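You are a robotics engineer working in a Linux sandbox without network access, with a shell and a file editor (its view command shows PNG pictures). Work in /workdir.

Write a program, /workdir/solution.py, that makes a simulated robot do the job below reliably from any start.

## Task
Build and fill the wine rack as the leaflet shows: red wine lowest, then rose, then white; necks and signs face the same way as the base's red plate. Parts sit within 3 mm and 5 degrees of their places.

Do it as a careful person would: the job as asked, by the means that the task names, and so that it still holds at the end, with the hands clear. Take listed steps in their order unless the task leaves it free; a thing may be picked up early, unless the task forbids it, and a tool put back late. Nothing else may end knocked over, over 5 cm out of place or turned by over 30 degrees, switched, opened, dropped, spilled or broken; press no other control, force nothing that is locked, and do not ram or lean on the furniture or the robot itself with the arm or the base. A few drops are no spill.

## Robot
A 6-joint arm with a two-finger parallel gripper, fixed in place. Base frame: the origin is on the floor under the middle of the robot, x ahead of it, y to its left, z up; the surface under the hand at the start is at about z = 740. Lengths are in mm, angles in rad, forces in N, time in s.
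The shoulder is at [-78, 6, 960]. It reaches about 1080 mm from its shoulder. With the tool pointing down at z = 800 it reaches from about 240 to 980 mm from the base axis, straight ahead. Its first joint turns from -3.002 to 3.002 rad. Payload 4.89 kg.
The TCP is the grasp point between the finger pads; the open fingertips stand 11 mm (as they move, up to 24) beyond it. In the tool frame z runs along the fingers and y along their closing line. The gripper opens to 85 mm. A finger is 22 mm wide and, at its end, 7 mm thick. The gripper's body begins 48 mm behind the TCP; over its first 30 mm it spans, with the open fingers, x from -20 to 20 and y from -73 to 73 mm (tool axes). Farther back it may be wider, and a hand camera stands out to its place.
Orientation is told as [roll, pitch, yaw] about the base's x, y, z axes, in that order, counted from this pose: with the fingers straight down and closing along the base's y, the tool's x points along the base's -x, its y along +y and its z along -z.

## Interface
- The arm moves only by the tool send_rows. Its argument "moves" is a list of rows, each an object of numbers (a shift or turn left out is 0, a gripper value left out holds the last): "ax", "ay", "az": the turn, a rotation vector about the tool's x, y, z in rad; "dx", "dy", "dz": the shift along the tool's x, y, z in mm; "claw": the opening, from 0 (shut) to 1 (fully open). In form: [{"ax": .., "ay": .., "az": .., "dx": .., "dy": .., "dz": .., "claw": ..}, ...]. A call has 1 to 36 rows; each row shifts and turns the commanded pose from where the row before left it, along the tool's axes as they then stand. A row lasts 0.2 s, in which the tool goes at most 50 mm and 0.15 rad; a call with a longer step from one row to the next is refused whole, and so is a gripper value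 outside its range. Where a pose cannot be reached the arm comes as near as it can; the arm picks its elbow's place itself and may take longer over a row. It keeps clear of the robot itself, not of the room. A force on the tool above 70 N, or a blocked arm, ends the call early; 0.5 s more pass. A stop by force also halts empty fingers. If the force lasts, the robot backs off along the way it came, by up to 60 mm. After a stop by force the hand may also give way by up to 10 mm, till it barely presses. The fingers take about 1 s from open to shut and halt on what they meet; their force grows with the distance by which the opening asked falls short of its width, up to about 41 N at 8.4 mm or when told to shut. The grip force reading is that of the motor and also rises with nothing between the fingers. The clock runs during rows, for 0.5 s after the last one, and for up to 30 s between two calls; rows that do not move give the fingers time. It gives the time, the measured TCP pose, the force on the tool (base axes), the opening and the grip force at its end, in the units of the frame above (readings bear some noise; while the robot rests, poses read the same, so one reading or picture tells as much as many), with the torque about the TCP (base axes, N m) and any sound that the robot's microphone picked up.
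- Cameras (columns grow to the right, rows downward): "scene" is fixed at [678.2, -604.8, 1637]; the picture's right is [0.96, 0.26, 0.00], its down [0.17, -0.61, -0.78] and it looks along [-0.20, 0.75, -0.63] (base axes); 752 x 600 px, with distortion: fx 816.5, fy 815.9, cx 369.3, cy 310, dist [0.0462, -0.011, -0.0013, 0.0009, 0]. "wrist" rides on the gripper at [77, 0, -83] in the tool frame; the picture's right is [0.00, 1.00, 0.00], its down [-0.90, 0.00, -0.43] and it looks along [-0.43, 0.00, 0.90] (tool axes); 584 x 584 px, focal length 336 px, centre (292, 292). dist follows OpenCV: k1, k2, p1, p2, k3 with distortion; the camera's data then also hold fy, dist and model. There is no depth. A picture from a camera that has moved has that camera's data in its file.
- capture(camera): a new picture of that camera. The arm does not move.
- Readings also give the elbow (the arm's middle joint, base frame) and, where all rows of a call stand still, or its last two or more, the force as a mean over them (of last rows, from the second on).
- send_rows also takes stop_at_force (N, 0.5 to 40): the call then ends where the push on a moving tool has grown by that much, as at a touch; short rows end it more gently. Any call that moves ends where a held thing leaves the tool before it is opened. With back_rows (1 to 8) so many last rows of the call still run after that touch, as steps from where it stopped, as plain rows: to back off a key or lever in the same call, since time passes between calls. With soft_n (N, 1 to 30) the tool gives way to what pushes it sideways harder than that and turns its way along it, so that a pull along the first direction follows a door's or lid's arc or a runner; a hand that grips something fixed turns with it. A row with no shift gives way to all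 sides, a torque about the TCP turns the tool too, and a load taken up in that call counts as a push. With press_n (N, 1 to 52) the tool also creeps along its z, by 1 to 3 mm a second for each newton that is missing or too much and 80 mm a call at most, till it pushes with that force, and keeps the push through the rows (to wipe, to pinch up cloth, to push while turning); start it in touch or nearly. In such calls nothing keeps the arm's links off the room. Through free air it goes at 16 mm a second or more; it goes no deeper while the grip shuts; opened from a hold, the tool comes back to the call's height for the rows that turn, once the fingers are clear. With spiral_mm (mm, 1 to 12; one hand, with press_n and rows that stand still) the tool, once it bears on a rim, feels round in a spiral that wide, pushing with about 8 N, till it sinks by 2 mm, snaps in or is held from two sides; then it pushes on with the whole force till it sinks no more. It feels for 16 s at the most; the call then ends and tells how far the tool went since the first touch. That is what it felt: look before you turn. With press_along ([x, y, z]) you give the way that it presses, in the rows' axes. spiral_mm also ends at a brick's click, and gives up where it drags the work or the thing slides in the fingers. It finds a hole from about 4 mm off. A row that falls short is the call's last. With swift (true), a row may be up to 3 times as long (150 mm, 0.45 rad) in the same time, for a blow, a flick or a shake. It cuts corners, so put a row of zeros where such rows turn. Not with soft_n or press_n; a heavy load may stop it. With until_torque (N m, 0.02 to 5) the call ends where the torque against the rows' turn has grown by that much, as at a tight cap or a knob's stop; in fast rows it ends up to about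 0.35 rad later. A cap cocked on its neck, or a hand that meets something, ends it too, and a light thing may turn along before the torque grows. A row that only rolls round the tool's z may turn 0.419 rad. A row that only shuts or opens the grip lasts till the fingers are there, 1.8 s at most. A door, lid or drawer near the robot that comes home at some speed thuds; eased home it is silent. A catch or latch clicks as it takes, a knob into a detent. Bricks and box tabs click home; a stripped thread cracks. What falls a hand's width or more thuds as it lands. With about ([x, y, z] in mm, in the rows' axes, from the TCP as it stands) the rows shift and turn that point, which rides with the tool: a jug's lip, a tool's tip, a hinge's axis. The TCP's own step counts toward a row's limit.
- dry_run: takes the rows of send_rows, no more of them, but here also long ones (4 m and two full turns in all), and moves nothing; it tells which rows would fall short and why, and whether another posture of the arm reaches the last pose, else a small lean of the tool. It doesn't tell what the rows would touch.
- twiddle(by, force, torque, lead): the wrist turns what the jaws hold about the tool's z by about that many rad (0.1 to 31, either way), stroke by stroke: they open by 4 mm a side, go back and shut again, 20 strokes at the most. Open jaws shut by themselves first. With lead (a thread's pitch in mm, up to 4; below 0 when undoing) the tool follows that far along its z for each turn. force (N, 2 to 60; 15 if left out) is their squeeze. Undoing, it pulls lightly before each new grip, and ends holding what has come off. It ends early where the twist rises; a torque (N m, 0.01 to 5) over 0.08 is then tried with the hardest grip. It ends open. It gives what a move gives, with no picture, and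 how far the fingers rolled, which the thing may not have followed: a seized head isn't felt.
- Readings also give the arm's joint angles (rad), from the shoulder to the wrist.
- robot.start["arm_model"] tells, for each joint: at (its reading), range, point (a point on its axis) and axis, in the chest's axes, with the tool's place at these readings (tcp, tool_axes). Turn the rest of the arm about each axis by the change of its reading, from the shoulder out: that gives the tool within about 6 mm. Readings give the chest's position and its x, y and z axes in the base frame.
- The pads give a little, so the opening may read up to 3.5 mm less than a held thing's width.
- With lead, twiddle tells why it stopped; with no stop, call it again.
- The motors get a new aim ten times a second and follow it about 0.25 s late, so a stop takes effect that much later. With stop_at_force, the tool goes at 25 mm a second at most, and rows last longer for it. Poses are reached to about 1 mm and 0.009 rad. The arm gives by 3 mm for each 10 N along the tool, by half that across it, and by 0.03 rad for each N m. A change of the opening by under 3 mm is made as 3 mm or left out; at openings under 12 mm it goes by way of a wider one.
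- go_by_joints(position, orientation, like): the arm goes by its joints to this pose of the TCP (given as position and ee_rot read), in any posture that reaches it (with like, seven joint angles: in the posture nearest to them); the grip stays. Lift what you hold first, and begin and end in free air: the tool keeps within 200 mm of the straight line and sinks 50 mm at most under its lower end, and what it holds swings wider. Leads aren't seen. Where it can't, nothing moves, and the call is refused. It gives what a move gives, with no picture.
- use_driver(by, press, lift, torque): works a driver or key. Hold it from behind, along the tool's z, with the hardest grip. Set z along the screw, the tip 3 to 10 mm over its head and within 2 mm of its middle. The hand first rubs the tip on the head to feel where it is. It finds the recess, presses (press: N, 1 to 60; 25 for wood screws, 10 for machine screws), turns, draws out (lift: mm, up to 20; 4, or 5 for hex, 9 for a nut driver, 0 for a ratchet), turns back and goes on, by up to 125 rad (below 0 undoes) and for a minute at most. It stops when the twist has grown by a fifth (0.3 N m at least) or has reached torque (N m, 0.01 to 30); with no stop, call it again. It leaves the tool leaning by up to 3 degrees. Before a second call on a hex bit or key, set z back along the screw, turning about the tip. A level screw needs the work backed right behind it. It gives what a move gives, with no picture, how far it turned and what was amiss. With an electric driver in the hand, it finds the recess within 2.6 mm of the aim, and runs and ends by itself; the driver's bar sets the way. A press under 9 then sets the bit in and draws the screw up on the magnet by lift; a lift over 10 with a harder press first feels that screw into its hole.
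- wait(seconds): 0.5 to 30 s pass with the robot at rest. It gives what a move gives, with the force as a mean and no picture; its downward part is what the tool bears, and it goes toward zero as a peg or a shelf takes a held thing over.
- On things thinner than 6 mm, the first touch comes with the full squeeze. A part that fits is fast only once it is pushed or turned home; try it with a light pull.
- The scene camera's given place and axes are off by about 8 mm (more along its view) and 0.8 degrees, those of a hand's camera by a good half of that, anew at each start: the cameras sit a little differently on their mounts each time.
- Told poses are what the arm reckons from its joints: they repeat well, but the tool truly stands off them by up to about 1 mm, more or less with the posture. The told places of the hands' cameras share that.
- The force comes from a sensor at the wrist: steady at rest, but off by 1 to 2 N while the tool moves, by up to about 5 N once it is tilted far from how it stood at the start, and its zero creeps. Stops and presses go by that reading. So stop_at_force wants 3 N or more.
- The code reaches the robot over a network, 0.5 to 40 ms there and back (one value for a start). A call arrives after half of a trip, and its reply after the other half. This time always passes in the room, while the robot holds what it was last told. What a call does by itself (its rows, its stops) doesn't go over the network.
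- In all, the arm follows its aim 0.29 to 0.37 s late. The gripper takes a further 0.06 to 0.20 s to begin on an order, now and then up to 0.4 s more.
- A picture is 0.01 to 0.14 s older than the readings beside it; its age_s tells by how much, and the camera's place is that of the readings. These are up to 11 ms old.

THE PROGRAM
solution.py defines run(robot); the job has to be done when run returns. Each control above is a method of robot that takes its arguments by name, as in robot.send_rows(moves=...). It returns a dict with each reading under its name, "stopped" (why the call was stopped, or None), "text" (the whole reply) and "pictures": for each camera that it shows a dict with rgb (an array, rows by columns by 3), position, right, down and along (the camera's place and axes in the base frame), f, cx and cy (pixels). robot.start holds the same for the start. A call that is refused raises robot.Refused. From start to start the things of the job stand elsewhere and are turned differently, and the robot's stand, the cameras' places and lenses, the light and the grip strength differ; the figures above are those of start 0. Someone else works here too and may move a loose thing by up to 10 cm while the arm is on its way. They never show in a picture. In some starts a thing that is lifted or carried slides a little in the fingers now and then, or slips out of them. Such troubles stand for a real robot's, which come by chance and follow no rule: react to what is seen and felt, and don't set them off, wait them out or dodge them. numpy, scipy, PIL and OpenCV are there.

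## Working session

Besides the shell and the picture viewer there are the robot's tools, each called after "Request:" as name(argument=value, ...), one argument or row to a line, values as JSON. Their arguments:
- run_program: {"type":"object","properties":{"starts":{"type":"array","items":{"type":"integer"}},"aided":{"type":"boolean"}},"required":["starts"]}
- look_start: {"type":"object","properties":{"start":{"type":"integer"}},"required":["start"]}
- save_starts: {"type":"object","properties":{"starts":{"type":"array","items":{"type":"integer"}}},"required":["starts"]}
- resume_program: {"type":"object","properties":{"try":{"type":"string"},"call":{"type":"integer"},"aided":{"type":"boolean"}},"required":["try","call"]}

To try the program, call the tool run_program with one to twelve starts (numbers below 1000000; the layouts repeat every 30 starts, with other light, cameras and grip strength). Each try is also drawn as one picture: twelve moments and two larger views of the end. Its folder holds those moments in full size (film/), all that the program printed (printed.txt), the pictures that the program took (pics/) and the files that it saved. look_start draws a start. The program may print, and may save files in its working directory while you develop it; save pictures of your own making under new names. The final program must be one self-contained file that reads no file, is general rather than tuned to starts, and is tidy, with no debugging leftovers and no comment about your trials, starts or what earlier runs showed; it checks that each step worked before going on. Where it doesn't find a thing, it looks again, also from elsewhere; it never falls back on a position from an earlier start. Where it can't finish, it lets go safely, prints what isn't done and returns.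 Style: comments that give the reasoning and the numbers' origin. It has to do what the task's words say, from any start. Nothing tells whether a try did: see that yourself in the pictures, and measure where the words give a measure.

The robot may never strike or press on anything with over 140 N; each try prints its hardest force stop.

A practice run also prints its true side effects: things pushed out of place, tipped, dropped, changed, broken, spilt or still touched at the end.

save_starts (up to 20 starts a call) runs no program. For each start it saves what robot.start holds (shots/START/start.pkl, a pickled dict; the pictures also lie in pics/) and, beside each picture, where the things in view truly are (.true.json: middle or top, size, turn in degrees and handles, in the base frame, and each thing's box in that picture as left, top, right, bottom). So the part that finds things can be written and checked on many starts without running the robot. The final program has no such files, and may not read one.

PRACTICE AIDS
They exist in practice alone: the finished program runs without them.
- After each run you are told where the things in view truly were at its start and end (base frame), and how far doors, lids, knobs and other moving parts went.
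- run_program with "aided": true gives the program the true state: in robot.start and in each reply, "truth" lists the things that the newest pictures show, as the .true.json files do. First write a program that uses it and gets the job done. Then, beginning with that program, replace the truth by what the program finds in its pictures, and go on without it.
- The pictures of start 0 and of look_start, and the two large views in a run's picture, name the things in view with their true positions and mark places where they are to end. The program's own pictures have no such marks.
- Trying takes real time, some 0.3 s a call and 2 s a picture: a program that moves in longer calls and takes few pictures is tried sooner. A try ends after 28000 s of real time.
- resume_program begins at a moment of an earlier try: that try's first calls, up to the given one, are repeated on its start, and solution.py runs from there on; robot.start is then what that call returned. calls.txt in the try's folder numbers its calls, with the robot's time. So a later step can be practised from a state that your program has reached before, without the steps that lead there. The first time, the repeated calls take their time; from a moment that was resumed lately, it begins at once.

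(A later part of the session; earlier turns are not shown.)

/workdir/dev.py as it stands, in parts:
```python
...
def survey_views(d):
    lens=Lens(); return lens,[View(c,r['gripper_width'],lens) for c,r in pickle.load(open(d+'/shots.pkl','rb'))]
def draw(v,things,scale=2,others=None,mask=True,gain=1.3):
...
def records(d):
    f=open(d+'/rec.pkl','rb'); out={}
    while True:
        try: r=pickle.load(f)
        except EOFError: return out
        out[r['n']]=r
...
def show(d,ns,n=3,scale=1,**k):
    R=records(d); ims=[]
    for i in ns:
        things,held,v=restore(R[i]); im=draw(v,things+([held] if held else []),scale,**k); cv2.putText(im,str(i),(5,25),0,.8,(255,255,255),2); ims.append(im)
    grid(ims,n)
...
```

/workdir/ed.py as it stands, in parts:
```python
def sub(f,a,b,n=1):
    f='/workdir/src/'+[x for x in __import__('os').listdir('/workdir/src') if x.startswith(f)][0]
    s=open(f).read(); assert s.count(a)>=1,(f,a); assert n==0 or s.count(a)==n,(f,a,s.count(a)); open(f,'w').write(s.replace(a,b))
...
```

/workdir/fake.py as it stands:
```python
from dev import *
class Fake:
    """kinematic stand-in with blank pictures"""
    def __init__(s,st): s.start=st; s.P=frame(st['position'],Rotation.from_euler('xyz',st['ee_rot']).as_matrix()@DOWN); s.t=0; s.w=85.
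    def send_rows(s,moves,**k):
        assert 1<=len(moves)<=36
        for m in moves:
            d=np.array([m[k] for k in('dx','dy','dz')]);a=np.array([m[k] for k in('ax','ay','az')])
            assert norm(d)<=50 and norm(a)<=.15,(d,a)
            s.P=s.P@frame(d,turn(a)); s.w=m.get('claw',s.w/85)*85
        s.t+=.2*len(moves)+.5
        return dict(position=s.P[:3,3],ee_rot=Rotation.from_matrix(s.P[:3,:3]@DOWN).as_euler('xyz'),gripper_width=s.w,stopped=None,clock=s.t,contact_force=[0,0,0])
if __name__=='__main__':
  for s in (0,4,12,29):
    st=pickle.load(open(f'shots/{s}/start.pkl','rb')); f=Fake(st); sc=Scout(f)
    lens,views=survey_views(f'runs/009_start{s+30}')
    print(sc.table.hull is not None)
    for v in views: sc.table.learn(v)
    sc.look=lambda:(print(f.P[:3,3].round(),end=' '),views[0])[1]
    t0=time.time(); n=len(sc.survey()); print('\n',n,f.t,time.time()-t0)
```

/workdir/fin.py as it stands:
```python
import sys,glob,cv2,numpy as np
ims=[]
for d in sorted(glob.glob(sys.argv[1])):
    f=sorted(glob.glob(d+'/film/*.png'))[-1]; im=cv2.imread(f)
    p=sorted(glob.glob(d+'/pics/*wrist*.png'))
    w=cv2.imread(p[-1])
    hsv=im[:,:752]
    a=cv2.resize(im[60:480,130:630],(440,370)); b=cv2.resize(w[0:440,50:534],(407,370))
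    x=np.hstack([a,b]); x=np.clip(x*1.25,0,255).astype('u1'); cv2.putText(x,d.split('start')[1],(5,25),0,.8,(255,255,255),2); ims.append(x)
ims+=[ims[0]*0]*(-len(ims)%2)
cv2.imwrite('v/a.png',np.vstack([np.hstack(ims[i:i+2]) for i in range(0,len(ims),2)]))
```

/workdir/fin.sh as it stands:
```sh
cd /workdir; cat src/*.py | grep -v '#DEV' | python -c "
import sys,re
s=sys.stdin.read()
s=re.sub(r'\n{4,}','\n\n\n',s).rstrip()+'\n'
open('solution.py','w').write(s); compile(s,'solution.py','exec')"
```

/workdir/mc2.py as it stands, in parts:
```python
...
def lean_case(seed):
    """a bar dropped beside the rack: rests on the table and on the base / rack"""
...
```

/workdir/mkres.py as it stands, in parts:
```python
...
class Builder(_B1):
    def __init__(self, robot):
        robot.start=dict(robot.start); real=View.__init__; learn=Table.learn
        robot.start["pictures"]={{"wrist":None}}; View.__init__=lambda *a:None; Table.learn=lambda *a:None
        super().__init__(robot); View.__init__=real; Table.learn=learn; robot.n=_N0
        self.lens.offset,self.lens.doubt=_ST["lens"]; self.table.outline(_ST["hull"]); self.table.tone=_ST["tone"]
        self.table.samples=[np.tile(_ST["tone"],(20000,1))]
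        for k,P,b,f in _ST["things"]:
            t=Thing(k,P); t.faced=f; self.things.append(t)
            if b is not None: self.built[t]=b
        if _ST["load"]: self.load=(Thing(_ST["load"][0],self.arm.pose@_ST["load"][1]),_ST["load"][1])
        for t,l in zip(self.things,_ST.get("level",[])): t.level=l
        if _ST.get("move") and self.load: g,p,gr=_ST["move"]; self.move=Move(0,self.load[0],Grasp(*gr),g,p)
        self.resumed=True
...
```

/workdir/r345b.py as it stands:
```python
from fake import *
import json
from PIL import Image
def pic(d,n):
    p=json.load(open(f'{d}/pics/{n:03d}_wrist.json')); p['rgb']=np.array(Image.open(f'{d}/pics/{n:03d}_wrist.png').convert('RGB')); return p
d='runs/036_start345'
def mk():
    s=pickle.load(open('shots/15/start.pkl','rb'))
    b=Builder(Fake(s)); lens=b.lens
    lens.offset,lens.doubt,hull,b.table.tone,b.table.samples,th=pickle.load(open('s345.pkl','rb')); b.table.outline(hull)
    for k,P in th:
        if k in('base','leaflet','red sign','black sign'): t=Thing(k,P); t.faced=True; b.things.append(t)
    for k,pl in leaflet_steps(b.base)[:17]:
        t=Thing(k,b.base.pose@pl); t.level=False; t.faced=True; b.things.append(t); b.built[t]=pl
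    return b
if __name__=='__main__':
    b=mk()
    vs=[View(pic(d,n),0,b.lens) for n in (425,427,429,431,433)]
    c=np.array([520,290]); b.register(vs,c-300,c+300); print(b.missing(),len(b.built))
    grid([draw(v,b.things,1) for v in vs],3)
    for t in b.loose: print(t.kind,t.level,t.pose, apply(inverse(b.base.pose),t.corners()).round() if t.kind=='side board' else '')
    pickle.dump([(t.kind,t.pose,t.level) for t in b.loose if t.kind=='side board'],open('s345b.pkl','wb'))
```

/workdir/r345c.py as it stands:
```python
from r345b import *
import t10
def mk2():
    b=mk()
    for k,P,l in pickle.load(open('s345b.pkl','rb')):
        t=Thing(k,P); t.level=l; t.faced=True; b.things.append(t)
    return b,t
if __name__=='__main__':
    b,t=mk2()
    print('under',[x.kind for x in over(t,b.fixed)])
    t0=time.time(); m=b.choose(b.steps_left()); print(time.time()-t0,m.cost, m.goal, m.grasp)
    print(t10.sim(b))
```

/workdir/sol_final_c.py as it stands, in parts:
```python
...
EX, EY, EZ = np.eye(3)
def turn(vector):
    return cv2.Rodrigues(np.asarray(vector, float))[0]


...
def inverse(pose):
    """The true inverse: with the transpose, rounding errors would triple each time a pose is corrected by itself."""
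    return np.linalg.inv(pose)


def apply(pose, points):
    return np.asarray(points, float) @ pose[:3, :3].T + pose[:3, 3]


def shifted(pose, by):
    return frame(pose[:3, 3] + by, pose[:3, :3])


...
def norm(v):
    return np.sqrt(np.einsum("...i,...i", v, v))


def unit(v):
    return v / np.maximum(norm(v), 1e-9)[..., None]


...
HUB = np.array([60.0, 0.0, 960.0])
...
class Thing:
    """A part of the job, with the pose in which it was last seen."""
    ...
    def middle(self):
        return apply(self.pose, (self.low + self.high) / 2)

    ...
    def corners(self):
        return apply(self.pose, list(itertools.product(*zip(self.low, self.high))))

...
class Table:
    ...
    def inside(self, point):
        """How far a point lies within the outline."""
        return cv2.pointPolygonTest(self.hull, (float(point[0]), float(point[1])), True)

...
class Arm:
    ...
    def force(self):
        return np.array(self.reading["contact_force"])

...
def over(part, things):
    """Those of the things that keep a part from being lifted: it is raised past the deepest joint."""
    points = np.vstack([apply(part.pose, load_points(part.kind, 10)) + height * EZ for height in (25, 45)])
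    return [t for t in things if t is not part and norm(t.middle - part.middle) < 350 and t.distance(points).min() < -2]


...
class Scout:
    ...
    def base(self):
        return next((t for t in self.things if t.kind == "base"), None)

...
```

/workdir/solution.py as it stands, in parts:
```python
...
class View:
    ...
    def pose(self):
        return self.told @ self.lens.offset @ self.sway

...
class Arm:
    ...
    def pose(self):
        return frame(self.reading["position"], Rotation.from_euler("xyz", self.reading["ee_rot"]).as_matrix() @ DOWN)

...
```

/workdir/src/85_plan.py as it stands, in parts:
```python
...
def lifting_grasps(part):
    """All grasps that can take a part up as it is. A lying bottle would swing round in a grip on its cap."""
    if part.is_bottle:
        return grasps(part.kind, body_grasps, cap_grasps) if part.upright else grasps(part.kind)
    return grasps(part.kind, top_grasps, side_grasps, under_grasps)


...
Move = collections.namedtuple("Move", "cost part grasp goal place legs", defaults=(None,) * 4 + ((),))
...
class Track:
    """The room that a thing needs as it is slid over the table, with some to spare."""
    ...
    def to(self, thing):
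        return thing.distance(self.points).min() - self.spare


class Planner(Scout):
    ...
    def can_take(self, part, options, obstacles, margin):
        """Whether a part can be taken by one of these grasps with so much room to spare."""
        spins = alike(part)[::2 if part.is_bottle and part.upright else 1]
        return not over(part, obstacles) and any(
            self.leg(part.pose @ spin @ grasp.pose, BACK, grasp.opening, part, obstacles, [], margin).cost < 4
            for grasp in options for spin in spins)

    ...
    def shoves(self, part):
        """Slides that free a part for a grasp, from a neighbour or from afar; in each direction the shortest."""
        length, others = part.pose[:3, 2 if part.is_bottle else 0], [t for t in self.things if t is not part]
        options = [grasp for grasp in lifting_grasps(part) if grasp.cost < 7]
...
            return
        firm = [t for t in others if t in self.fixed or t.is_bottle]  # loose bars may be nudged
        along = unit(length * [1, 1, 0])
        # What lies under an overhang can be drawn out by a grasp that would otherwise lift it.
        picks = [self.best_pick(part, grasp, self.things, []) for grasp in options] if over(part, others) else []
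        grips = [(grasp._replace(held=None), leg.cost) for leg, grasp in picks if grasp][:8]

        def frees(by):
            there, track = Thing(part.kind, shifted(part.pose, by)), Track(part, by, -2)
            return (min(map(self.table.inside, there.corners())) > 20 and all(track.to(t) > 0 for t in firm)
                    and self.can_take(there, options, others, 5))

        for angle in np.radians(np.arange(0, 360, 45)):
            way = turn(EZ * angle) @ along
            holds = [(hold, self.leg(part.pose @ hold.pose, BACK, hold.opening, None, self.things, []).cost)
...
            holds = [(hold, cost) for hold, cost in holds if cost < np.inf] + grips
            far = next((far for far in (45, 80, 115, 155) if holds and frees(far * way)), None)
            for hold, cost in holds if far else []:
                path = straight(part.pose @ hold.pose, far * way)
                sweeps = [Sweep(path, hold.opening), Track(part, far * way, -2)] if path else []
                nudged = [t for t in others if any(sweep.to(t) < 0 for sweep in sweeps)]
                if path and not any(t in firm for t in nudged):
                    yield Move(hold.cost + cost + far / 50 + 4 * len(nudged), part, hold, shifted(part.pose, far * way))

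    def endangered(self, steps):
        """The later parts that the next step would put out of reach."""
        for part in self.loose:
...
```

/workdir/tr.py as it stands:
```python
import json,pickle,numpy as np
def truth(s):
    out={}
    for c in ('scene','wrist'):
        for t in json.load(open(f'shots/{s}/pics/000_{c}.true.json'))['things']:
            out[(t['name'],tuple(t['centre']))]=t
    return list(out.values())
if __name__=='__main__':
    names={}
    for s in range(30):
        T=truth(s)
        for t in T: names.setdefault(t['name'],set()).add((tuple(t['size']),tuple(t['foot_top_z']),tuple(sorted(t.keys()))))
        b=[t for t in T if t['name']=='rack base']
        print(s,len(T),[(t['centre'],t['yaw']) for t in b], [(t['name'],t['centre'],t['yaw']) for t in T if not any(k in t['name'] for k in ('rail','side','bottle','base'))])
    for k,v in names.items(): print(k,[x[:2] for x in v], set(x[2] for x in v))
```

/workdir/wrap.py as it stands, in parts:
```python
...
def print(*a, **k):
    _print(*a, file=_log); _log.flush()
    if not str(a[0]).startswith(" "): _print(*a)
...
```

```bash
cd /workdir && python - <<'E'
from r345b import *
b=mk()
st=dict(things=[(t.kind,t.pose.copy(),b.built.get(t),t.faced) for t in b.things],load=None,lens=(b.lens.offset.copy(),b.lens.doubt),hull=b.table.hull,tone=b.table.tone,level=[t.level for t in b.things],move=None)
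import os; os.makedirs('fake345',exist_ok=True)
pickle.dump(dict(n=375,name='send_rows',state=st),open('fake345/rec.pkl','wb'))
E
python mkres.py fake345 375 && echo ok
```

```text
ok
```

Request:
resume_program(
  try="036_start345",
  call=375,
)

```text
start 345: the program ran to its end; ended at 791 s after 0 calls; force stops 0; side effects: none; picture: runs/037_start345/film.png
truly, at the start (base frame, mm): rack base middle [417.0, 458.0, 758.0], turned 51.0 degrees; dark neck rail middle [230.0, 642.0, 762.0], turned -40.0 degrees; oak bottle rail middle [151.0, 538.0, 758.0], turned -35.0 degrees; red wine quarter bottle middle [713.0, 59.0, 834.0], turned -171.0 degrees; red wine quarter bottle middle [582.0, 593.0, 834.0], turned -131.0 degrees; pale side board middle [477.0, 289.0, 773.0], turned 54.0 degrees; pale side board middle [575.0, 291.0, 773.0], turned 53.0 degrees; dark neck rail middle [253.0, 682.0, 762.0], turned -46.0 degrees; oak bottle rail middle [110.0, 655.0, 758.0], turned -45.0 degrees; rose wine quarter bottle middle [910.0, 283.0, 834.0], turned 163.0 degrees; rose wine quarter bottle middle [745.0, 438.0, 834.0], turned -147.0 degrees; pale side board middle [570.0, 207.0, 773.0], turned 48.0 degrees; pale side board middle [627.0, 200.0, 773.0], turned 38.0 degrees; dark neck rail middle [280.0, 714.0, 762.0], turned -46.0 degrees; oak bottle rail middle [183.0, 629.0, 758.0], turned -45.0 degrees; white wine quarter bottle middle [713.0, 315.0, 834.0], turned -120.0 degrees
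truly, at the end (base frame, mm): rack base middle [417.0, 458.0, 758.0], turned 51.0 degrees; dark neck rail middle [460.0, 424.0, 786.0], turned -129.0 degrees; oak bottle rail middle [374.0, 493.0, 782.0], turned -129.0 degrees; red wine quarter bottle middle [435.0, 496.0, 812.0], turned 51.0 degrees; red wine quarter bottle middle [385.0, 433.0, 812.0], turned 51.0 degrees; pale side board middle [359.0, 387.0, 821.0], turned 141.0 degrees; pale side board middle [476.0, 530.0, 899.0], turned 141.0 degrees; dark neck rail middle [460.0, 424.0, 942.0], turned -129.0 degrees; oak bottle rail middle [375.0, 493.0, 860.0], turned -129.0 degrees; rose wine quarter bottle middle [386.0, 433.0, 890.0], turned 51.0 degrees; rose wine quarter bottle middle [437.0, 495.0, 890.0], turned -130.0 degrees; pale side board middle [360.0, 387.0, 899.0], turned 141.0 degrees; pale side board middle [475.0, 530.0, 821.0], turned -39.0 degrees; dark neck rail middle [460.0, 424.0, 864.0], turned -129.0 degrees; oak bottle rail middle [375.0, 493.0, 938.0], turned -129.0 degrees; white wine quarter bottle middle [437.0, 494.0, 968.0], turned -130.0 degrees
CRASH   ~~~~~~~~~~~~~~~~^^^^^^^
  File "solution.py", line 2322, in __init__
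    super().__init__(robot)
    ~~~~~~~~~~~~~~~~^^^^^^^
  File "solution.py", line 1988, in __init__
    super().__init__(robot)
    ~~~~~~~~~~~~~~~~^^^^^^^
  File "solution.py", line 1498, in __init__
    self.table.learn(self.lens.view(robot.start["pictures"]["wrist"], self.arm.pose, self.arm.opening))
                     ~~~~~~~~~~~~~~^^^^^^^^^^^^^^^^^^^^^^^^^^^^^^^^^^^^^^^^^^^^^^^^^^^^^^^^^^^^^^^^^^^
  File "solution.py", line 470, in view
    self.places.append(apply(inverse(tool), picture["position"]))
                                            ~~~~~~~^^^^^^^^^^^^
TypeError: 'NoneType' object is not subscriptable

real s 0 cpu 1
```

```bash
cd /workdir && sed -i 's/real=View.__init__; learn=Table.learn/real=Lens.view; learn=Table.learn/; s/View.__init__=lambda \*a:None/Lens.view=lambda *a:None/; s/View.__init__=real/Lens.view=real/' mkres.py && python mkres.py fake345 375 && grep -n "class Lens" -A32 src/30_view.py
```

```text
105:class Lens:
106-    """What is known about how the camera sits on the hand."""
107-
108-    def __init__(self):
109-        self.mount, self.places = MOUNT, []  # as it is told
110-        self.offset = np.eye(4)  # from there to where it truly is
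111-        self.doubt = 9.0  # mm by which the hand may show beside its expected place
112-
113-    def view(self, picture, tool, opening):
114-        """Takes in a picture, with the hand's readings beside it.
115-
116-        The told place on the hand differs by some mm from robot to robot, which is more than
117-        a notch forgives; the median over all pictures frees it from the readings' noise.
118-        """
119-        self.places.append(apply(inverse(tool), picture["position"]))
120-        self.mount = frame(np.median(self.places, 0), MOUNT[:3, :3])
121-        return View(picture, opening, self)
122-
123-
124-def twist_frame(twist):
125-    return frame(twist[:3], turn(twist[3:]))
126-
127-
128-def calibrate_by_features(lens, views):
129-    """First estimate of the mount: rays to the same feature must meet.
130-
131-    The pictures are taken with the hand turned to different sides, which sets
132-    the mount's error apart from the features' unknown places.
133-    """
134-    sift = cv2.SIFT_create(contrastThreshold=0.015)
135-    found = [sift.detectAndCompute(cv2.cvtColor(v.rgb, cv2.COLOR_RGB2GRAY), v.free)
136-             for v in views]
137-    pairs = []
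```

Request:
resume_program(
  try="036_start345",
  call=375,
)

```text
start 345: the program ran to its end; ended at 1058 s after 123 calls; force stops 0; side effects: none; picture: runs/038_start345/film.png
truly, at the start (base frame, mm): rack base middle [417.0, 458.0, 758.0], turned 51.0 degrees; dark neck rail middle [230.0, 642.0, 762.0], turned -40.0 degrees; oak bottle rail middle [151.0, 538.0, 758.0], turned -35.0 degrees; red wine quarter bottle middle [713.0, 59.0, 834.0], turned -171.0 degrees; red wine quarter bottle middle [582.0, 593.0, 834.0], turned -131.0 degrees; pale side board middle [477.0, 289.0, 773.0], turned 54.0 degrees; pale side board middle [575.0, 291.0, 773.0], turned 53.0 degrees; dark neck rail middle [253.0, 682.0, 762.0], turned -46.0 degrees; oak bottle rail middle [110.0, 655.0, 758.0], turned -45.0 degrees; rose wine quarter bottle middle [910.0, 283.0, 834.0], turned 163.0 degrees; rose wine quarter bottle middle [745.0, 438.0, 834.0], turned -147.0 degrees; pale side board middle [570.0, 207.0, 773.0], turned 48.0 degrees; pale side board middle [627.0, 200.0, 773.0], turned 38.0 degrees; dark neck rail middle [280.0, 714.0, 762.0], turned -46.0 degrees; oak bottle rail middle [183.0, 629.0, 758.0], turned -45.0 degrees; white wine quarter bottle middle [713.0, 315.0, 834.0], turned -120.0 degrees
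truly, at the end (base frame, mm): rack base middle [417.0, 458.0, 758.0], turned 51.0 degrees; dark neck rail middle [460.0, 424.0, 786.0], turned -129.0 degrees; oak bottle rail middle [374.0, 493.0, 782.0], turned -129.0 degrees; red wine quarter bottle middle [435.0, 496.0, 812.0], turned 51.0 degrees; red wine quarter bottle middle [385.0, 433.0, 812.0], turned 51.0 degrees; pale side board middle [359.0, 387.0, 821.0], turned 141.0 degrees; pale side board middle [476.0, 530.0, 899.0], turned 141.0 degrees; dark neck rail middle [461.0, 424.0, 942.0], turned -129.0 degrees; oak bottle rail middle [375.0, 493.0, 860.0], turned -129.0 degrees; rose wine quarter bottle middle [386.0, 433.0, 890.0], turned 51.0 degrees; rose wine quarter bottle middle [437.0, 495.0, 890.0], turned -130.0 degrees; pale side board middle [360.0, 387.0, 899.0], turned 141.0 degrees; pale side board middle [475.0, 530.0, 821.0], turned -39.0 degrees; dark neck rail middle [460.0, 424.0, 864.0], turned -129.0 degrees; oak bottle rail middle [375.0, 493.0, 938.0], turned -129.0 degrees; white wine quarter bottle middle [437.0, 494.0, 968.0], turned -130.0 degrees
Setback: resumed.
Setback: the grip on the side board failed.
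The rack is built and filled.
real s 257 cpu 36
```

```bash
cd /workdir && grep -v "locate\|hunt\|anchor\|  # [0-9]*$" runs/038_start345/log.txt | cut -c1-170 | head -70; python fin.py 'runs/038*'
```

```text
Setback: resumed.
   at 17 [ 614.  271. 1070.] 0.0
   found side board [562. 378. 758.] [-0.13  0.99  0.02] False
 == 17 side board False t 802 cost 0.9 0.0 [-0.  1.  0.]
   gripped None 66.0 27.8 [-0.2 -0.3  0.9] [1.042 0.003]
   sits side board True [-0.29  0.15 -0.  ] 0.001
   sits white wine True [0.06 0.37 0.  ] 0.001
   sits white wine True [ 0.03 -0.88  0.  ] 0.0
 == 17 side board False t 846 cost 21.0 0.83 [1. 0. 0.]
   gripped None 0.0 20.8 [-2.1 -2.5  5.2] [1.637 0.005]
Setback: the grip on the side board failed.
   at 17 [655. 267. 823.] 79.2
   sits side board True [-0.33  0.13 -0.  ] 0.001
   sits white wine True [-0.17  0.17  0.  ] 0.001
   sits white wine True [-0.04 -0.82  0.  ] 0.003
   found side board [661. 397. 748.] [ 0. -1.  0.] True
 == 17 side board False t 885 cost 20.05 0.0 [1. 0. 0.]
   gripped None 66.0 27.8 [-2.1 -1.4  2.8] [0.805 0.007]
   in hand [0.97] 0.97 [-0.18 -0.34  0.3 ] [ 0.001 -0.    -0.003]
   in hand [1.0] 1.0 [ 0.13 -0.23 -0.16] [ 0.    -0.     0.001]
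   off [ 1.78 -0.23  0.01] 0.0056
  # 439 stopped: stopped in row 15: the force on the tool changed by as much as was asked; the commanded pose now lies on the row's line, as far along as the tool got
   down [ 1.02 -0.67  0.09] [-1.4  0.1  2.6]
 == 17 side board True t 933 cost 7.09 4.14 [ 0. -0.  1.]
   gripped None 16.1 27.9 [ 0.6  0.3 -0.6] [0.426 0.007]
   in hand [0.98] 0.98 [ 1.77 -0.3   1.46] [-0.     0.023 -0.001]
   in hand [1.0] 1.0 [0.88 0.01 1.29] [-0.001  0.02   0.001]
   off [ 1.09 -1.08  0.91] 0.0219
  # 457 stopped: stopped in row 16: the force on the tool changed by as much as was asked; the commanded pose now lies on the row's line, as far along as the tool got
   down [ 0.01 -0.22 -0.01] [-1.9 -1.2  3.6]
   seat 0.4
   sits side board True [-0.27 -0.17  0.  ] 0.007
   sits white wine True [-0.14  0.59  0.  ] 0.002
   sits white wine True [ 0.29 -0.34  0.  ] 0.01
 == 18 black sign True t 976 cost 2.0 0.0 [0. 0. 1.]
   gripped None 16.1 28.1 [-0.4 -0.9  1.2] [1.322 0.009]
   in hand [0.99] 0.99 [ 0.15 -0.31  0.42] [-0.    -0.001 -0.001]
   in hand [0.98] 0.98 [ 0.15 -0.04  0.42] [-0.     0.005  0.   ]
   off [ 0.64 -0.26  0.52] 0.0084
  # 475 stopped: stopped in row 16: the force on the tool changed by as much as was asked; the commanded pose now lies on the row's line, as far along as the tool got
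   down [ 0.16 -0.44 -0.72] [-0.1 -1.3  2.2]
   seat 0.7
   sits black sign True [ 0.34 -0.51 -0.  ] 0.001
 == 19 red sign True t 1016 cost 4.09 2.09 [0. 0. 1.]
   gripped None 16.1 28.2 [ 0.6 -0.1 -0.1] [0.596 0.007]
   in hand [0.95] 0.95 [ 0.11 -0.24 -0.07] [ 0.001  0.025 -0.002]
   in hand [1.0] 1.0 [-0.29  0.04  0.36] [ 0.     0.006 -0.   ]
   off [-0.07 -0.85  0.59] 0.0067
  # 493 stopped: stopped in row 16: the force on the tool changed by as much as was asked; the commanded pose now lies on the row's line, as far along as the tool got
   down [ 0.17 -0.35  1.71] [ 0.1 -1.4  0.6]
   seat 1.9
   sits red sign True [-0.04 -0.28 -0.  ] 0.001
   sits black sign True [ 0.8  -0.69 -0.  ] 0.0
The rack is built and filled.
real s 257 cpu 36
```

View /workdir/v/a.png

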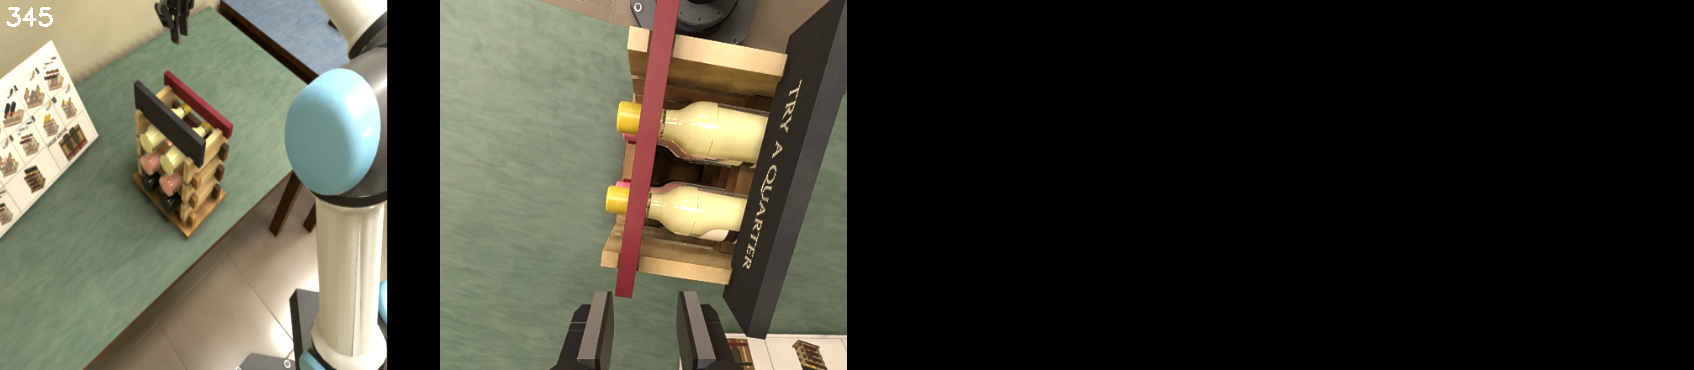

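```bash
cd /workdir && grep -n "" runs/038_start345/log.txt | sed -n '/t 802/,/grip on the side/p' | cut -c1-120 | head -50; python - <<'E'
from dev import *
R=records('runs/038_start345')
print([(n,R[n]['name'][:4]) for n in R if 388<n<425])
E
```

```text
16: == 17 side board False t 802 cost 0.9 0.0 [-0.  1.  0.]
17:  # 387
18:   locate side board 1 [ 0.96 84.  ] [0.664 0.001]
19:  # 389
20:   locate side board 1 [  0.98 299.  ] [0.528 0.006]
21:   gripped None 66.0 27.8 [-0.2 -0.3  0.9] [1.042 0.003]
22:  # 397
23:  # 399
24:  # 401
25:  # 403
26:  # 405
27:   locate base 18 [   0.84 4558.  ] [0.267 0.   ]
28:   locate side board 1 [  0.86 453.  ] [0.324 0.001]
29:   sits side board True [-0.29  0.15 -0.  ] 0.001
30:   locate white wine 1 [  0.83 412.  ] [0.405 0.001]
31:   sits white wine True [0.06 0.37 0.  ] 0.001
32:   locate white wine 1 [  0.84 345.  ] [0.885 0.   ]
33:   sits white wine True [ 0.03 -0.88  0.  ] 0.0
34:   locate side board 1 [  0.95 456.  ] [10.233  0.114]
35: == 17 side board False t 846 cost 21.0 0.83 [1. 0. 0.]
36:  # 407
37:   locate side board 1 [ 0.96 82.  ] [0.897 0.01 ]
38:  # 409
39:   locate side board 1 [  0.95 263.  ] [0.743 0.012]
40:   gripped None 0.0 20.8 [-2.1 -2.5  5.2] [1.637 0.005]
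41:Setback: the grip on the side board failed.
[(389, 'capt'), (390, 'send'), (391, 'send'), (392, 'send'), (393, 'send'), (394, 'send'), (395, 'send'), (396, 'send'), (397, 'capt'), (398, 'send'), (399, 'capt'), (400, 'send'), (401, 'capt'), (402, 'send'), (403, 'capt'), (404, 'send'), (405, 'capt'), (406, 'send'), (407, 'capt'), (408, 'send'), (409, 'capt'), (410, 'send'), (411, 'send'), (412, 'send'), (413, 'send'), (414, 'send'), (415, 'send'), (416, 'capt'), (417, 'send'), (418, 'capt'), (419, 'send'), (420, 'capt'), (421, 'send'), (422, 'capt'), (423, 'send'), (424, 'capt')]
```

```bash
cd /workdir && python - <<'E'
from dev import *
d='runs/038_start345'; R=records(d)
for n in range(409,416):
    r=R[n]
    if r['name']!='capture': print(n,np.round(r['reading']['position']),r['reading']['gripper_width'],r['reading']['contact_force'],r['reading']['text'][-100:].replace('\n',' '))
print([ (k,Thing(k,P).middle.round()) for k,P,b,f in R[410]['state']['things'] if b is None and k=='side board'])
show(d,[407,409,416],3,1,gain=1)
E
```

```text
410 [644. 281. 805.] 79.2 [-2.2, -0.7, 2.7]  position: [0.0, -0.2, 959.9] chest axes: [[1.0, 0.0, 0.0001], [0.0, 1.0, 0.0], [-0.0001, 0.0, 1.0]]
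411 [616. 313. 763.] 79.2 [-1.1, -1.3, 2.1] ] chest position: [0.1, -0.2, 959.9] chest axes: [[1.0, 0.0, 0.0], [0.0, 1.0, 0.0], [0.0, 0.0, 1.0]]
412 [616. 313. 764.] 0.0 [-2.1, -2.5, 5.2] on: [0.0, -0.3, 959.9] chest axes: [[1.0, 0.0, 0.0001], [0.0, 1.0, 0.0001], [-0.0001, -0.0001, 1.0]]
413 [617. 313. 763.] 79.2 [-2.1, -0.6, 2.6] ] chest position: [0.1, -0.2, 959.9] chest axes: [[1.0, 0.0, 0.0], [0.0, 1.0, 0.0], [0.0, 0.0, 1.0]]
414 [655. 267. 823.] 79.2 [-2.0, -0.9, 2.1] ] chest position: [0.1, -0.2, 959.9] chest axes: [[1.0, 0.0, 0.0], [0.0, 1.0, 0.0], [0.0, 0.0, 1.0]]
415 [ 517.  442. 1089.] 79.2 [1.0, -0.4, -0.5]  position: [0.1, -0.2, 959.9] chest axes: [[1.0, 0.0001, 0.0], [-0.0001, 1.0, 0.0], [0.0, 0.0, 1.0]]
[('side board', array([591., 344., 748.]))]
```

View /workdir/v/a.png

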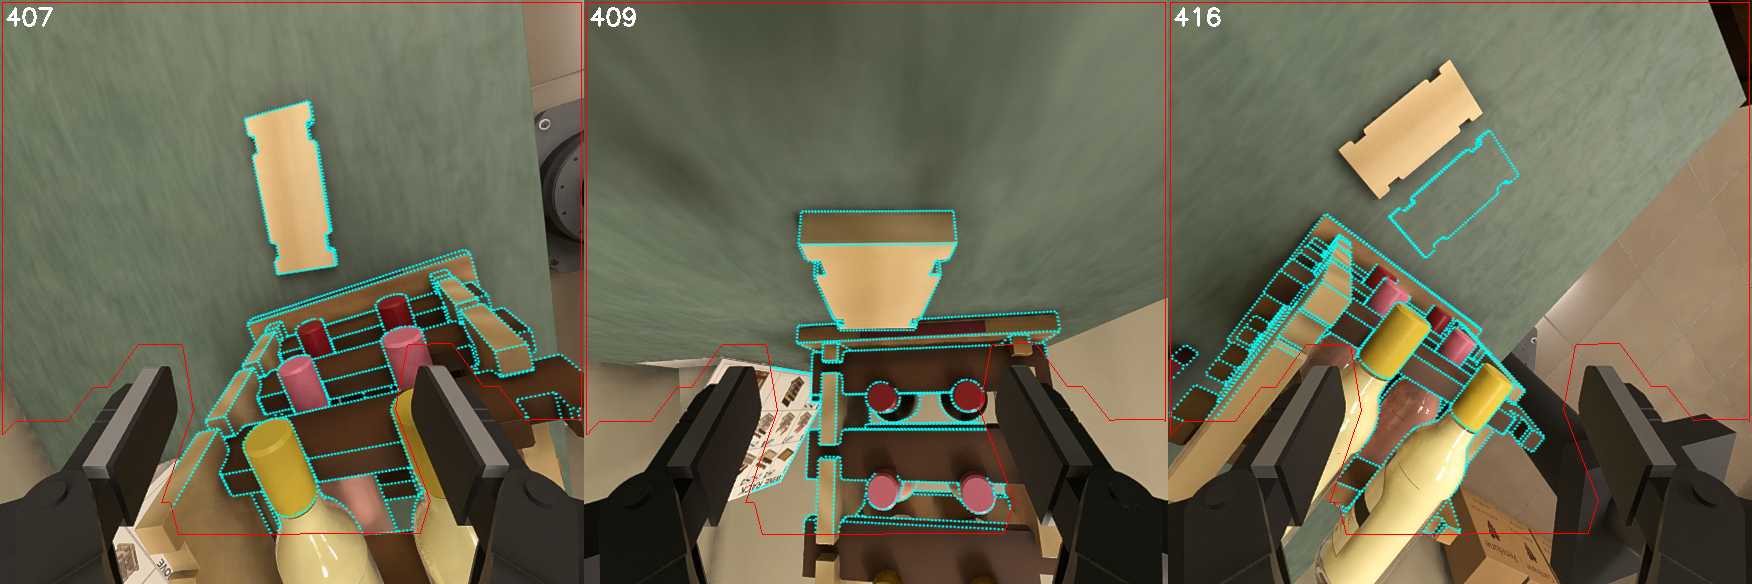

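```bash
cd /workdir && sh fin.sh; export OMP_NUM_THREADS=1 OPENBLAS_NUM_THREADS=1; timeout 560 python mc.py r 0 200 > m1.txt 2>&1 & timeout 560 python mc2.py r 49 150 > m2.txt 2>&1; wait; wc -l m1.txt m2.txt; grep -h "FAIL\|Error" m1.txt; echo; grep -h "FAIL\|Error" m2.txt; grep -c ">>" m1.txt m2.txt
```

```text
   93 m1.txt
   62 m2.txt
  155 total
66 72 18 black sign [0. 0. 1.] [506. 885. 776.] 26 FAIL 15s

51 42 18 black sign (0, 11) [-130.  117.   31.] over 0 FAIL 28s
74 34 17 side board (0, 9) [-48. 132.  20.] over 2 FAIL 10s
75 49 4 side board (0, 9) [ -84. -137.   21.] over 1 FAIL 15s
78 34 17 side board (0, 13) [ 67. 158.  26.] over 1 FAIL 9s
89 59 11 side board (0, 7) [208.  75.  18.] over 0 sb3 or3 dr2 ww3 ww4 sb6 FAIL 15s
93 72 19 red sign (0, 6) [-57. 130.  20.] over 2 FAIL 13s
100 54 16 side board (1, 18) [  83. -118.   18.] over 1 FAIL 8s
m1.txt:5
m2.txt:8
```

```bash
cd /workdir && md5sum solution.py && sh fin.sh && md5sum solution.py && diff sol_final_c.py solution.py; cat > mcw.py <<'E'
from mc2 import *
for seed in map(int,sys.argv[1:]):
    s,b,part,tag=lean_case(seed); out=unit((b.base.middle-HUB)*[1,1,0]); d=(part.middle-b.base.middle)*[1,1,0]
    print(seed,part.kind,len(b.built),tag,'beyond rack',round(d@out),'aside',round(np.cross(out,d)[2]),'reach',round(norm((part.middle-HUB)[:2])))
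E
python mcw.py 51 74 75 78 89 93 100
```

```text
17b66815053a310815d7784846a7f7b7  solution.py
17b66815053a310815d7784846a7f7b7  solution.py
1861,1862c1861,1862
< def end_holds(part, along, way, floor):
<     """Holds that slide a part this way over the table; `along` is its length's direction.
---
> def end_holds(part, length, way, floor):
>     """Holds that slide a part this way over the table; `length` is its own direction, which may slope.
1867,1868c1867,1869
<     across, corners = np.cross(EZ, along), part.corners()
<     half, top, low = (part.high - part.low).max() / 2, corners[:, 2].max(), part.middle[2] - 6
---
>     along, corners = unit(length * [1, 1, 0]), part.corners() - part.middle
>     across, half = np.cross(EZ, along), (part.high - part.low).max() / 2
>     top = np.max(corners[:, 2] - corners @ length * length[2])  # over its middle line
1870c1871
<         ends = [(half - 14, low, 2 * CAP_R), (16 - half, low, 2 * BOTTLE_R)]
---
>         ends = [(half - 14, -6, 2 * CAP_R), (16 - half, -6, 2 * BOTTLE_R)]
1873,1874c1874,1875
<     holds = [(2 * abs(lean), out * along, tips, lean, release_opening(width), width)
<              for out, tips, width in ends for lean in np.radians([0, 30, -30, 55, -55]) if part.level]
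---
>     holds = [(2 * abs(lean), out * length + up * EZ, lean, release_opening(width), width)
>              for out, up, width in ends for lean in np.radians([0, 30, -30, 55, -55])]
1876,1879c1877,1881
<         holds += [(2 + abs(aside) / 4, aside * across - (half + 16) * way, tips, 0, 1, 0)
<                   for aside in (0, 4, -4) for tips in (low + 2, top - 12)]
<     for (cost, offset, tips, lean, opening, width), spin in itertools.product(holds, (0, np.pi)):
<         x, y, _ = part.middle + offset
---
>         rear = -half * np.sign(way @ along) * length - 16 * way
>         holds += [(2 + abs(aside) / 4, rear + aside * across + up * EZ, 0, 1, 0)
>                   for aside in (0, 4, -4) for up in (-4, top - 12)]
>     for (cost, offset, lean, opening, width), spin in itertools.product(holds, (0, np.pi)):
>         x, y, z = part.middle + offset
1881,1882c1883,1885
<         tool = backed(frame((x, y, max(tips, floor + 4 + 11 * abs(np.sin(lean)))), axes), fingertip(width))
<         yield Grasp(cost, inverse(part.pose) @ tool, None, opening, width)
---
>         tool = backed(frame((x, y, max(z, floor + 4 + 11 * abs(np.sin(lean)))), axes), fingertip(width))
>         if opening < MAX_OPENING:
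>             yield Grasp(cost, inverse(part.pose) @ tool, None, opening, width)
2191c2194
<         if abs(length[2]) > 0.3 or part.moves > 5 or self.can_take(part, options, others, 0):
---
>         if abs(length[2]) > 0.9 or part.moves > 5 or self.can_take(part, options, others, 0):
2194a2198,2200
>         # What lies under an overhang can be drawn out by a grasp that would otherwise lift it.
>         picks = [self.best_pick(part, grasp, self.things, []) for grasp in options] if over(part, others) else []
>         grips = [(grasp._replace(held=None), leg.cost) for leg, grasp in picks if grasp][:8]
2204,2205c2210,2211
<                      for hold in end_holds(part, along, way, self.table.z)]
<             holds = [(hold, cost) for hold, cost in holds if cost < np.inf]
---
>                      for hold in end_holds(part, length, way, self.table.z)]
>             holds = [(hold, cost) for hold, cost in holds if cost < np.inf] + grips
51 black sign 18 (0, 11) beyond rack 138 aside 108 reach 869
74 side board 17 (0, 9) beyond rack 137 aside 33 reach 833
75 side board 4 (0, 9) beyond rack -127 aside 99 reach 454
78 side board 17 (0, 13) beyond rack 149 aside -84 reach 849
89 side board 11 (0, 7) beyond rack 209 aside 71 reach 971
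93 red sign 19 (0, 6) beyond rack 137 aside 34 reach 863
100 side board 16 (1, 18) beyond rack 94 aside -109 reach 872
```

```bash
cd /workdir && python mcv.py 75 && python - <<'E'
from mc2 import *
s,b,part,tag=lean_case(75); b.table.leeway=0
print([round(b.table.inside(c)) for c in part.corners()], apply(inverse(b.base.pose),part.corners()).round()[::2])
others=[t for t in b.things if t is not part]; options=[g for g in lifting_grasps(part) if g.cost<7]
along=unit(part.pose[:3,0]*[1,1,0]); firm=[t for t in others if t in b.fixed or t.is_bottle]
for a in range(0,360,45):
    way=turn(EZ*np.radians(a))@along; o=[]
    for far in (25,45,80,115):
        there,tr=Thing(part.kind,shifted(part.pose,far*way)),Track(part,far*way,-2)
        o.append((round(min(map(b.table.inside,there.corners()))),round(min(tr.to(t) for t in firm)),len(over(there,others)),int(b.can_take(there,options,others,5))))
    print(a,o)
E
```

```text
75 holds 32 5 take False self 25 fixed 5
[108, 164, 107, 163, 25, 81, 23, 80] [[   2. -123.   26.]
 [   0. -125.   42.]
 [-134. -206.    0.]
 [-136. -208.   16.]]
0 [(11, 5, 0, 1), (0, 5, 0, 1), (-18, 5, 0, 1), (-36, 6, 0, 1)]
45 [(-1, 7, 0, 1), (-20, 7, 0, 1), (-54, 7, 0, 1), (-88, 8, 0, 1)]
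90 [(2, 6, 0, 1), (-15, 7, 0, 1), (-45, 7, 0, 1), (-75, 8, 0, 1)]
135 [(18, 5, 0, 1), (13, 5, 0, 1), (5, 5, 0, 1), (-4, 5, 0, 1)]
180 [(36, -6, 2, 0), (47, -5, 3, 0), (65, -7, 3, 0), (83, -7, 3, 0)]
225 [(48, -6, 2, 0), (67, -7, 2, 0), (101, -7, 3, 0), (135, -7, 4, 0)]
270 [(45, -5, 2, 0), (62, -6, 2, 0), (92, -6, 3, 0), (122, -6, 3, 0)]
315 [(29, 0, 1, 0), (34, -3, 1, 0), (42, -4, 2, 0), (51, -6, 1, 0)]
```

```bash
cd /workdir && python - <<'E'
from ed import *
sub('85','''            return (min(map(self.table.inside, there.corners())) > 20 and all(track.to(t) > 0 for t in firm)
                    and self.can_take(there, options, others, 5))
''','''            return (self.table.inside(there.middle) > 45  # an end may stand over the edge, but not its weight
                    and all(track.to(t) > 0 for t in firm) and self.can_take(there, options, others, 5))
''')
sub('85','''                if path and not any(t in firm for t in nudged):
                    yield Move(hold.cost + cost + far / 50 + 4 * len(nudged), part, hold, shifted(part.pose, far * way))
''','''                if path and not any(t in firm for t in nudged):
                    near_edge = max(0, 20 - min(map(self.table.inside, part.corners() + far * way)))
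                    yield Move(hold.cost + cost + far / 50 + 4 * len(nudged) + near_edge / 2,
                               part, hold, shifted(part.pose, far * way))
''')
E
grep -n "def shoves" -A38 src/85_plan.py | cut -d- -f2-; export OMP_NUM_THREADS=1 OPENBLAS_NUM_THREADS=1; python mc2.py 75 2 14 23 46 47 43 > m1.txt & (python mc.py $(grep ">>" m1.txt 2>/dev/null | cut -d' ' -f1) 66; python r345c.py | tail -1) > m2.txt; wait; cat m1.txt m2.txt
```

```text
446:    def shoves(self, part):
        """Slides that free a part for a grasp, from a neighbour or from afar; in each direction the shortest."""
        length, others = part.pose[:3, 2 if part.is_bottle else 0], [t for t in self.things if t is not part]
        options = [grasp for grasp in lifting_grasps(part) if grasp.cost < 7]
        if abs(length[2]) > 0.9 or part.moves > 5 or self.can_take(part, options, others, 0):
            return
        firm = [t for t in others if t in self.fixed or t.is_bottle]  # loose bars may be nudged
        along = unit(length * [1, 1, 0])
        # What lies under an overhang can be drawn out by a grasp that would otherwise lift it.
        picks = [self.best_pick(part, grasp, self.things, []) for grasp in options] if over(part, others) else []
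        grips = [(grasp._replace(held=None), leg.cost) for leg, grasp in picks if grasp][:8]

        def frees(by):
            there, track = Thing(part.kind, shifted(part.pose, by)), Track(part, by, -2)
            return (self.table.inside(there.middle) > 45  # an end may stand over the edge, but not its weight
                    and all(track.to(t) > 0 for t in firm) and self.can_take(there, options, others, 5))

        for angle in np.radians(np.arange(0, 360, 45)):
            way = turn(EZ * angle) @ along
            holds = [(hold, self.leg(part.pose @ hold.pose, BACK, hold.opening, None, self.things, []).cost)
                     for hold in end_holds(part, length, way, self.table.z)]
            holds = [(hold, cost) for hold, cost in holds if cost < np.inf] + grips
            far = next((far for far in (45, 80, 115, 155) if holds and frees(far * way)), None)
            for hold, cost in holds if far else []:
                path = straight(part.pose @ hold.pose, far * way)
                sweeps = [Sweep(path, hold.opening), Track(part, far * way, -2)] if path else []
                nudged = [t for t in others if any(sweep.to(t) < 0 for sweep in sweeps)]
                if path and not any(t in firm for t in nudged):
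                    near_edge = max(0, 20 - min(map(self.table.inside, part.corners() + far * way)))
                    yield Move(hold.cost + cost + far / 50 + 4 * len(nudged) + near_edge / 2,
                               part, hold, shifted(part.pose, far * way))

    def endangered(self, steps):
        """The later parts that the next step would put out of reach."""
        for part in self.loose:
            if part in self.in_reach and gap(self.in_reach[part], part.pose)[0] < 5:
                continue
            self.in_reach.pop(part, None)
            options = lifting_grasps(part)
75 49 4 side board (0, 9) [ -84. -137.   21.] over 1 sb>>5 sby29 sb2 sb2 or3 dr2 pw10 pw6 sb2 sb2 or4 dr2 ww10 ww5 sb2 sby29 sbx20 sb6 29s
2 59 4 side board (0, 7) [ -6. 154.  18.] over 1 sb>>2 sb2 sb2 or2 dr3 pw3 pw4 sb2 sb3 or3 dr2 ww3 ww4 sb6 sbx20 sb5 11s
14 31 16 side board (1, 22) [-51. 168.  20.] over 1 sb>>2 sb2 sbx20 sb6 9s
23 30 13 dark rail (0, 6) [  42. -125.   21.] over 1 dr>>3 drx20 dr5 5s
46 43 17 side board (0, 9) [ -88. -142.   20.] over 1 sb>>1 sbx20 sb6 6s
47 30 19 red sign (0, 27) [ -6. 200.  61.] over 1 rs>>1 rsx20 rs4 10s
43 43 13 dark rail (0, 5) [ 12. 201.  17.] over 1 dr>>3 dry29 drx20 dr5 13s
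66 72 18 black sign [0. 0. 1.] [506. 885. 776.] 26 FAIL 15s
[sb>>45] [sbx21] sb7 bs2 rs4 8s/4
```

```bash
cd /workdir && sh fin.sh && cp solution.py sol_final_d.py && rm -rf src_v8 && cp -r src src_v8 && md5sum solution.py && grep -c "DEV\|pickle\|open(" solution.py; awk 'length>120' solution.py | wc -l
```

```text
7447d52e5edab900e23a7f4efdc5c99c  solution.py
0
0
```

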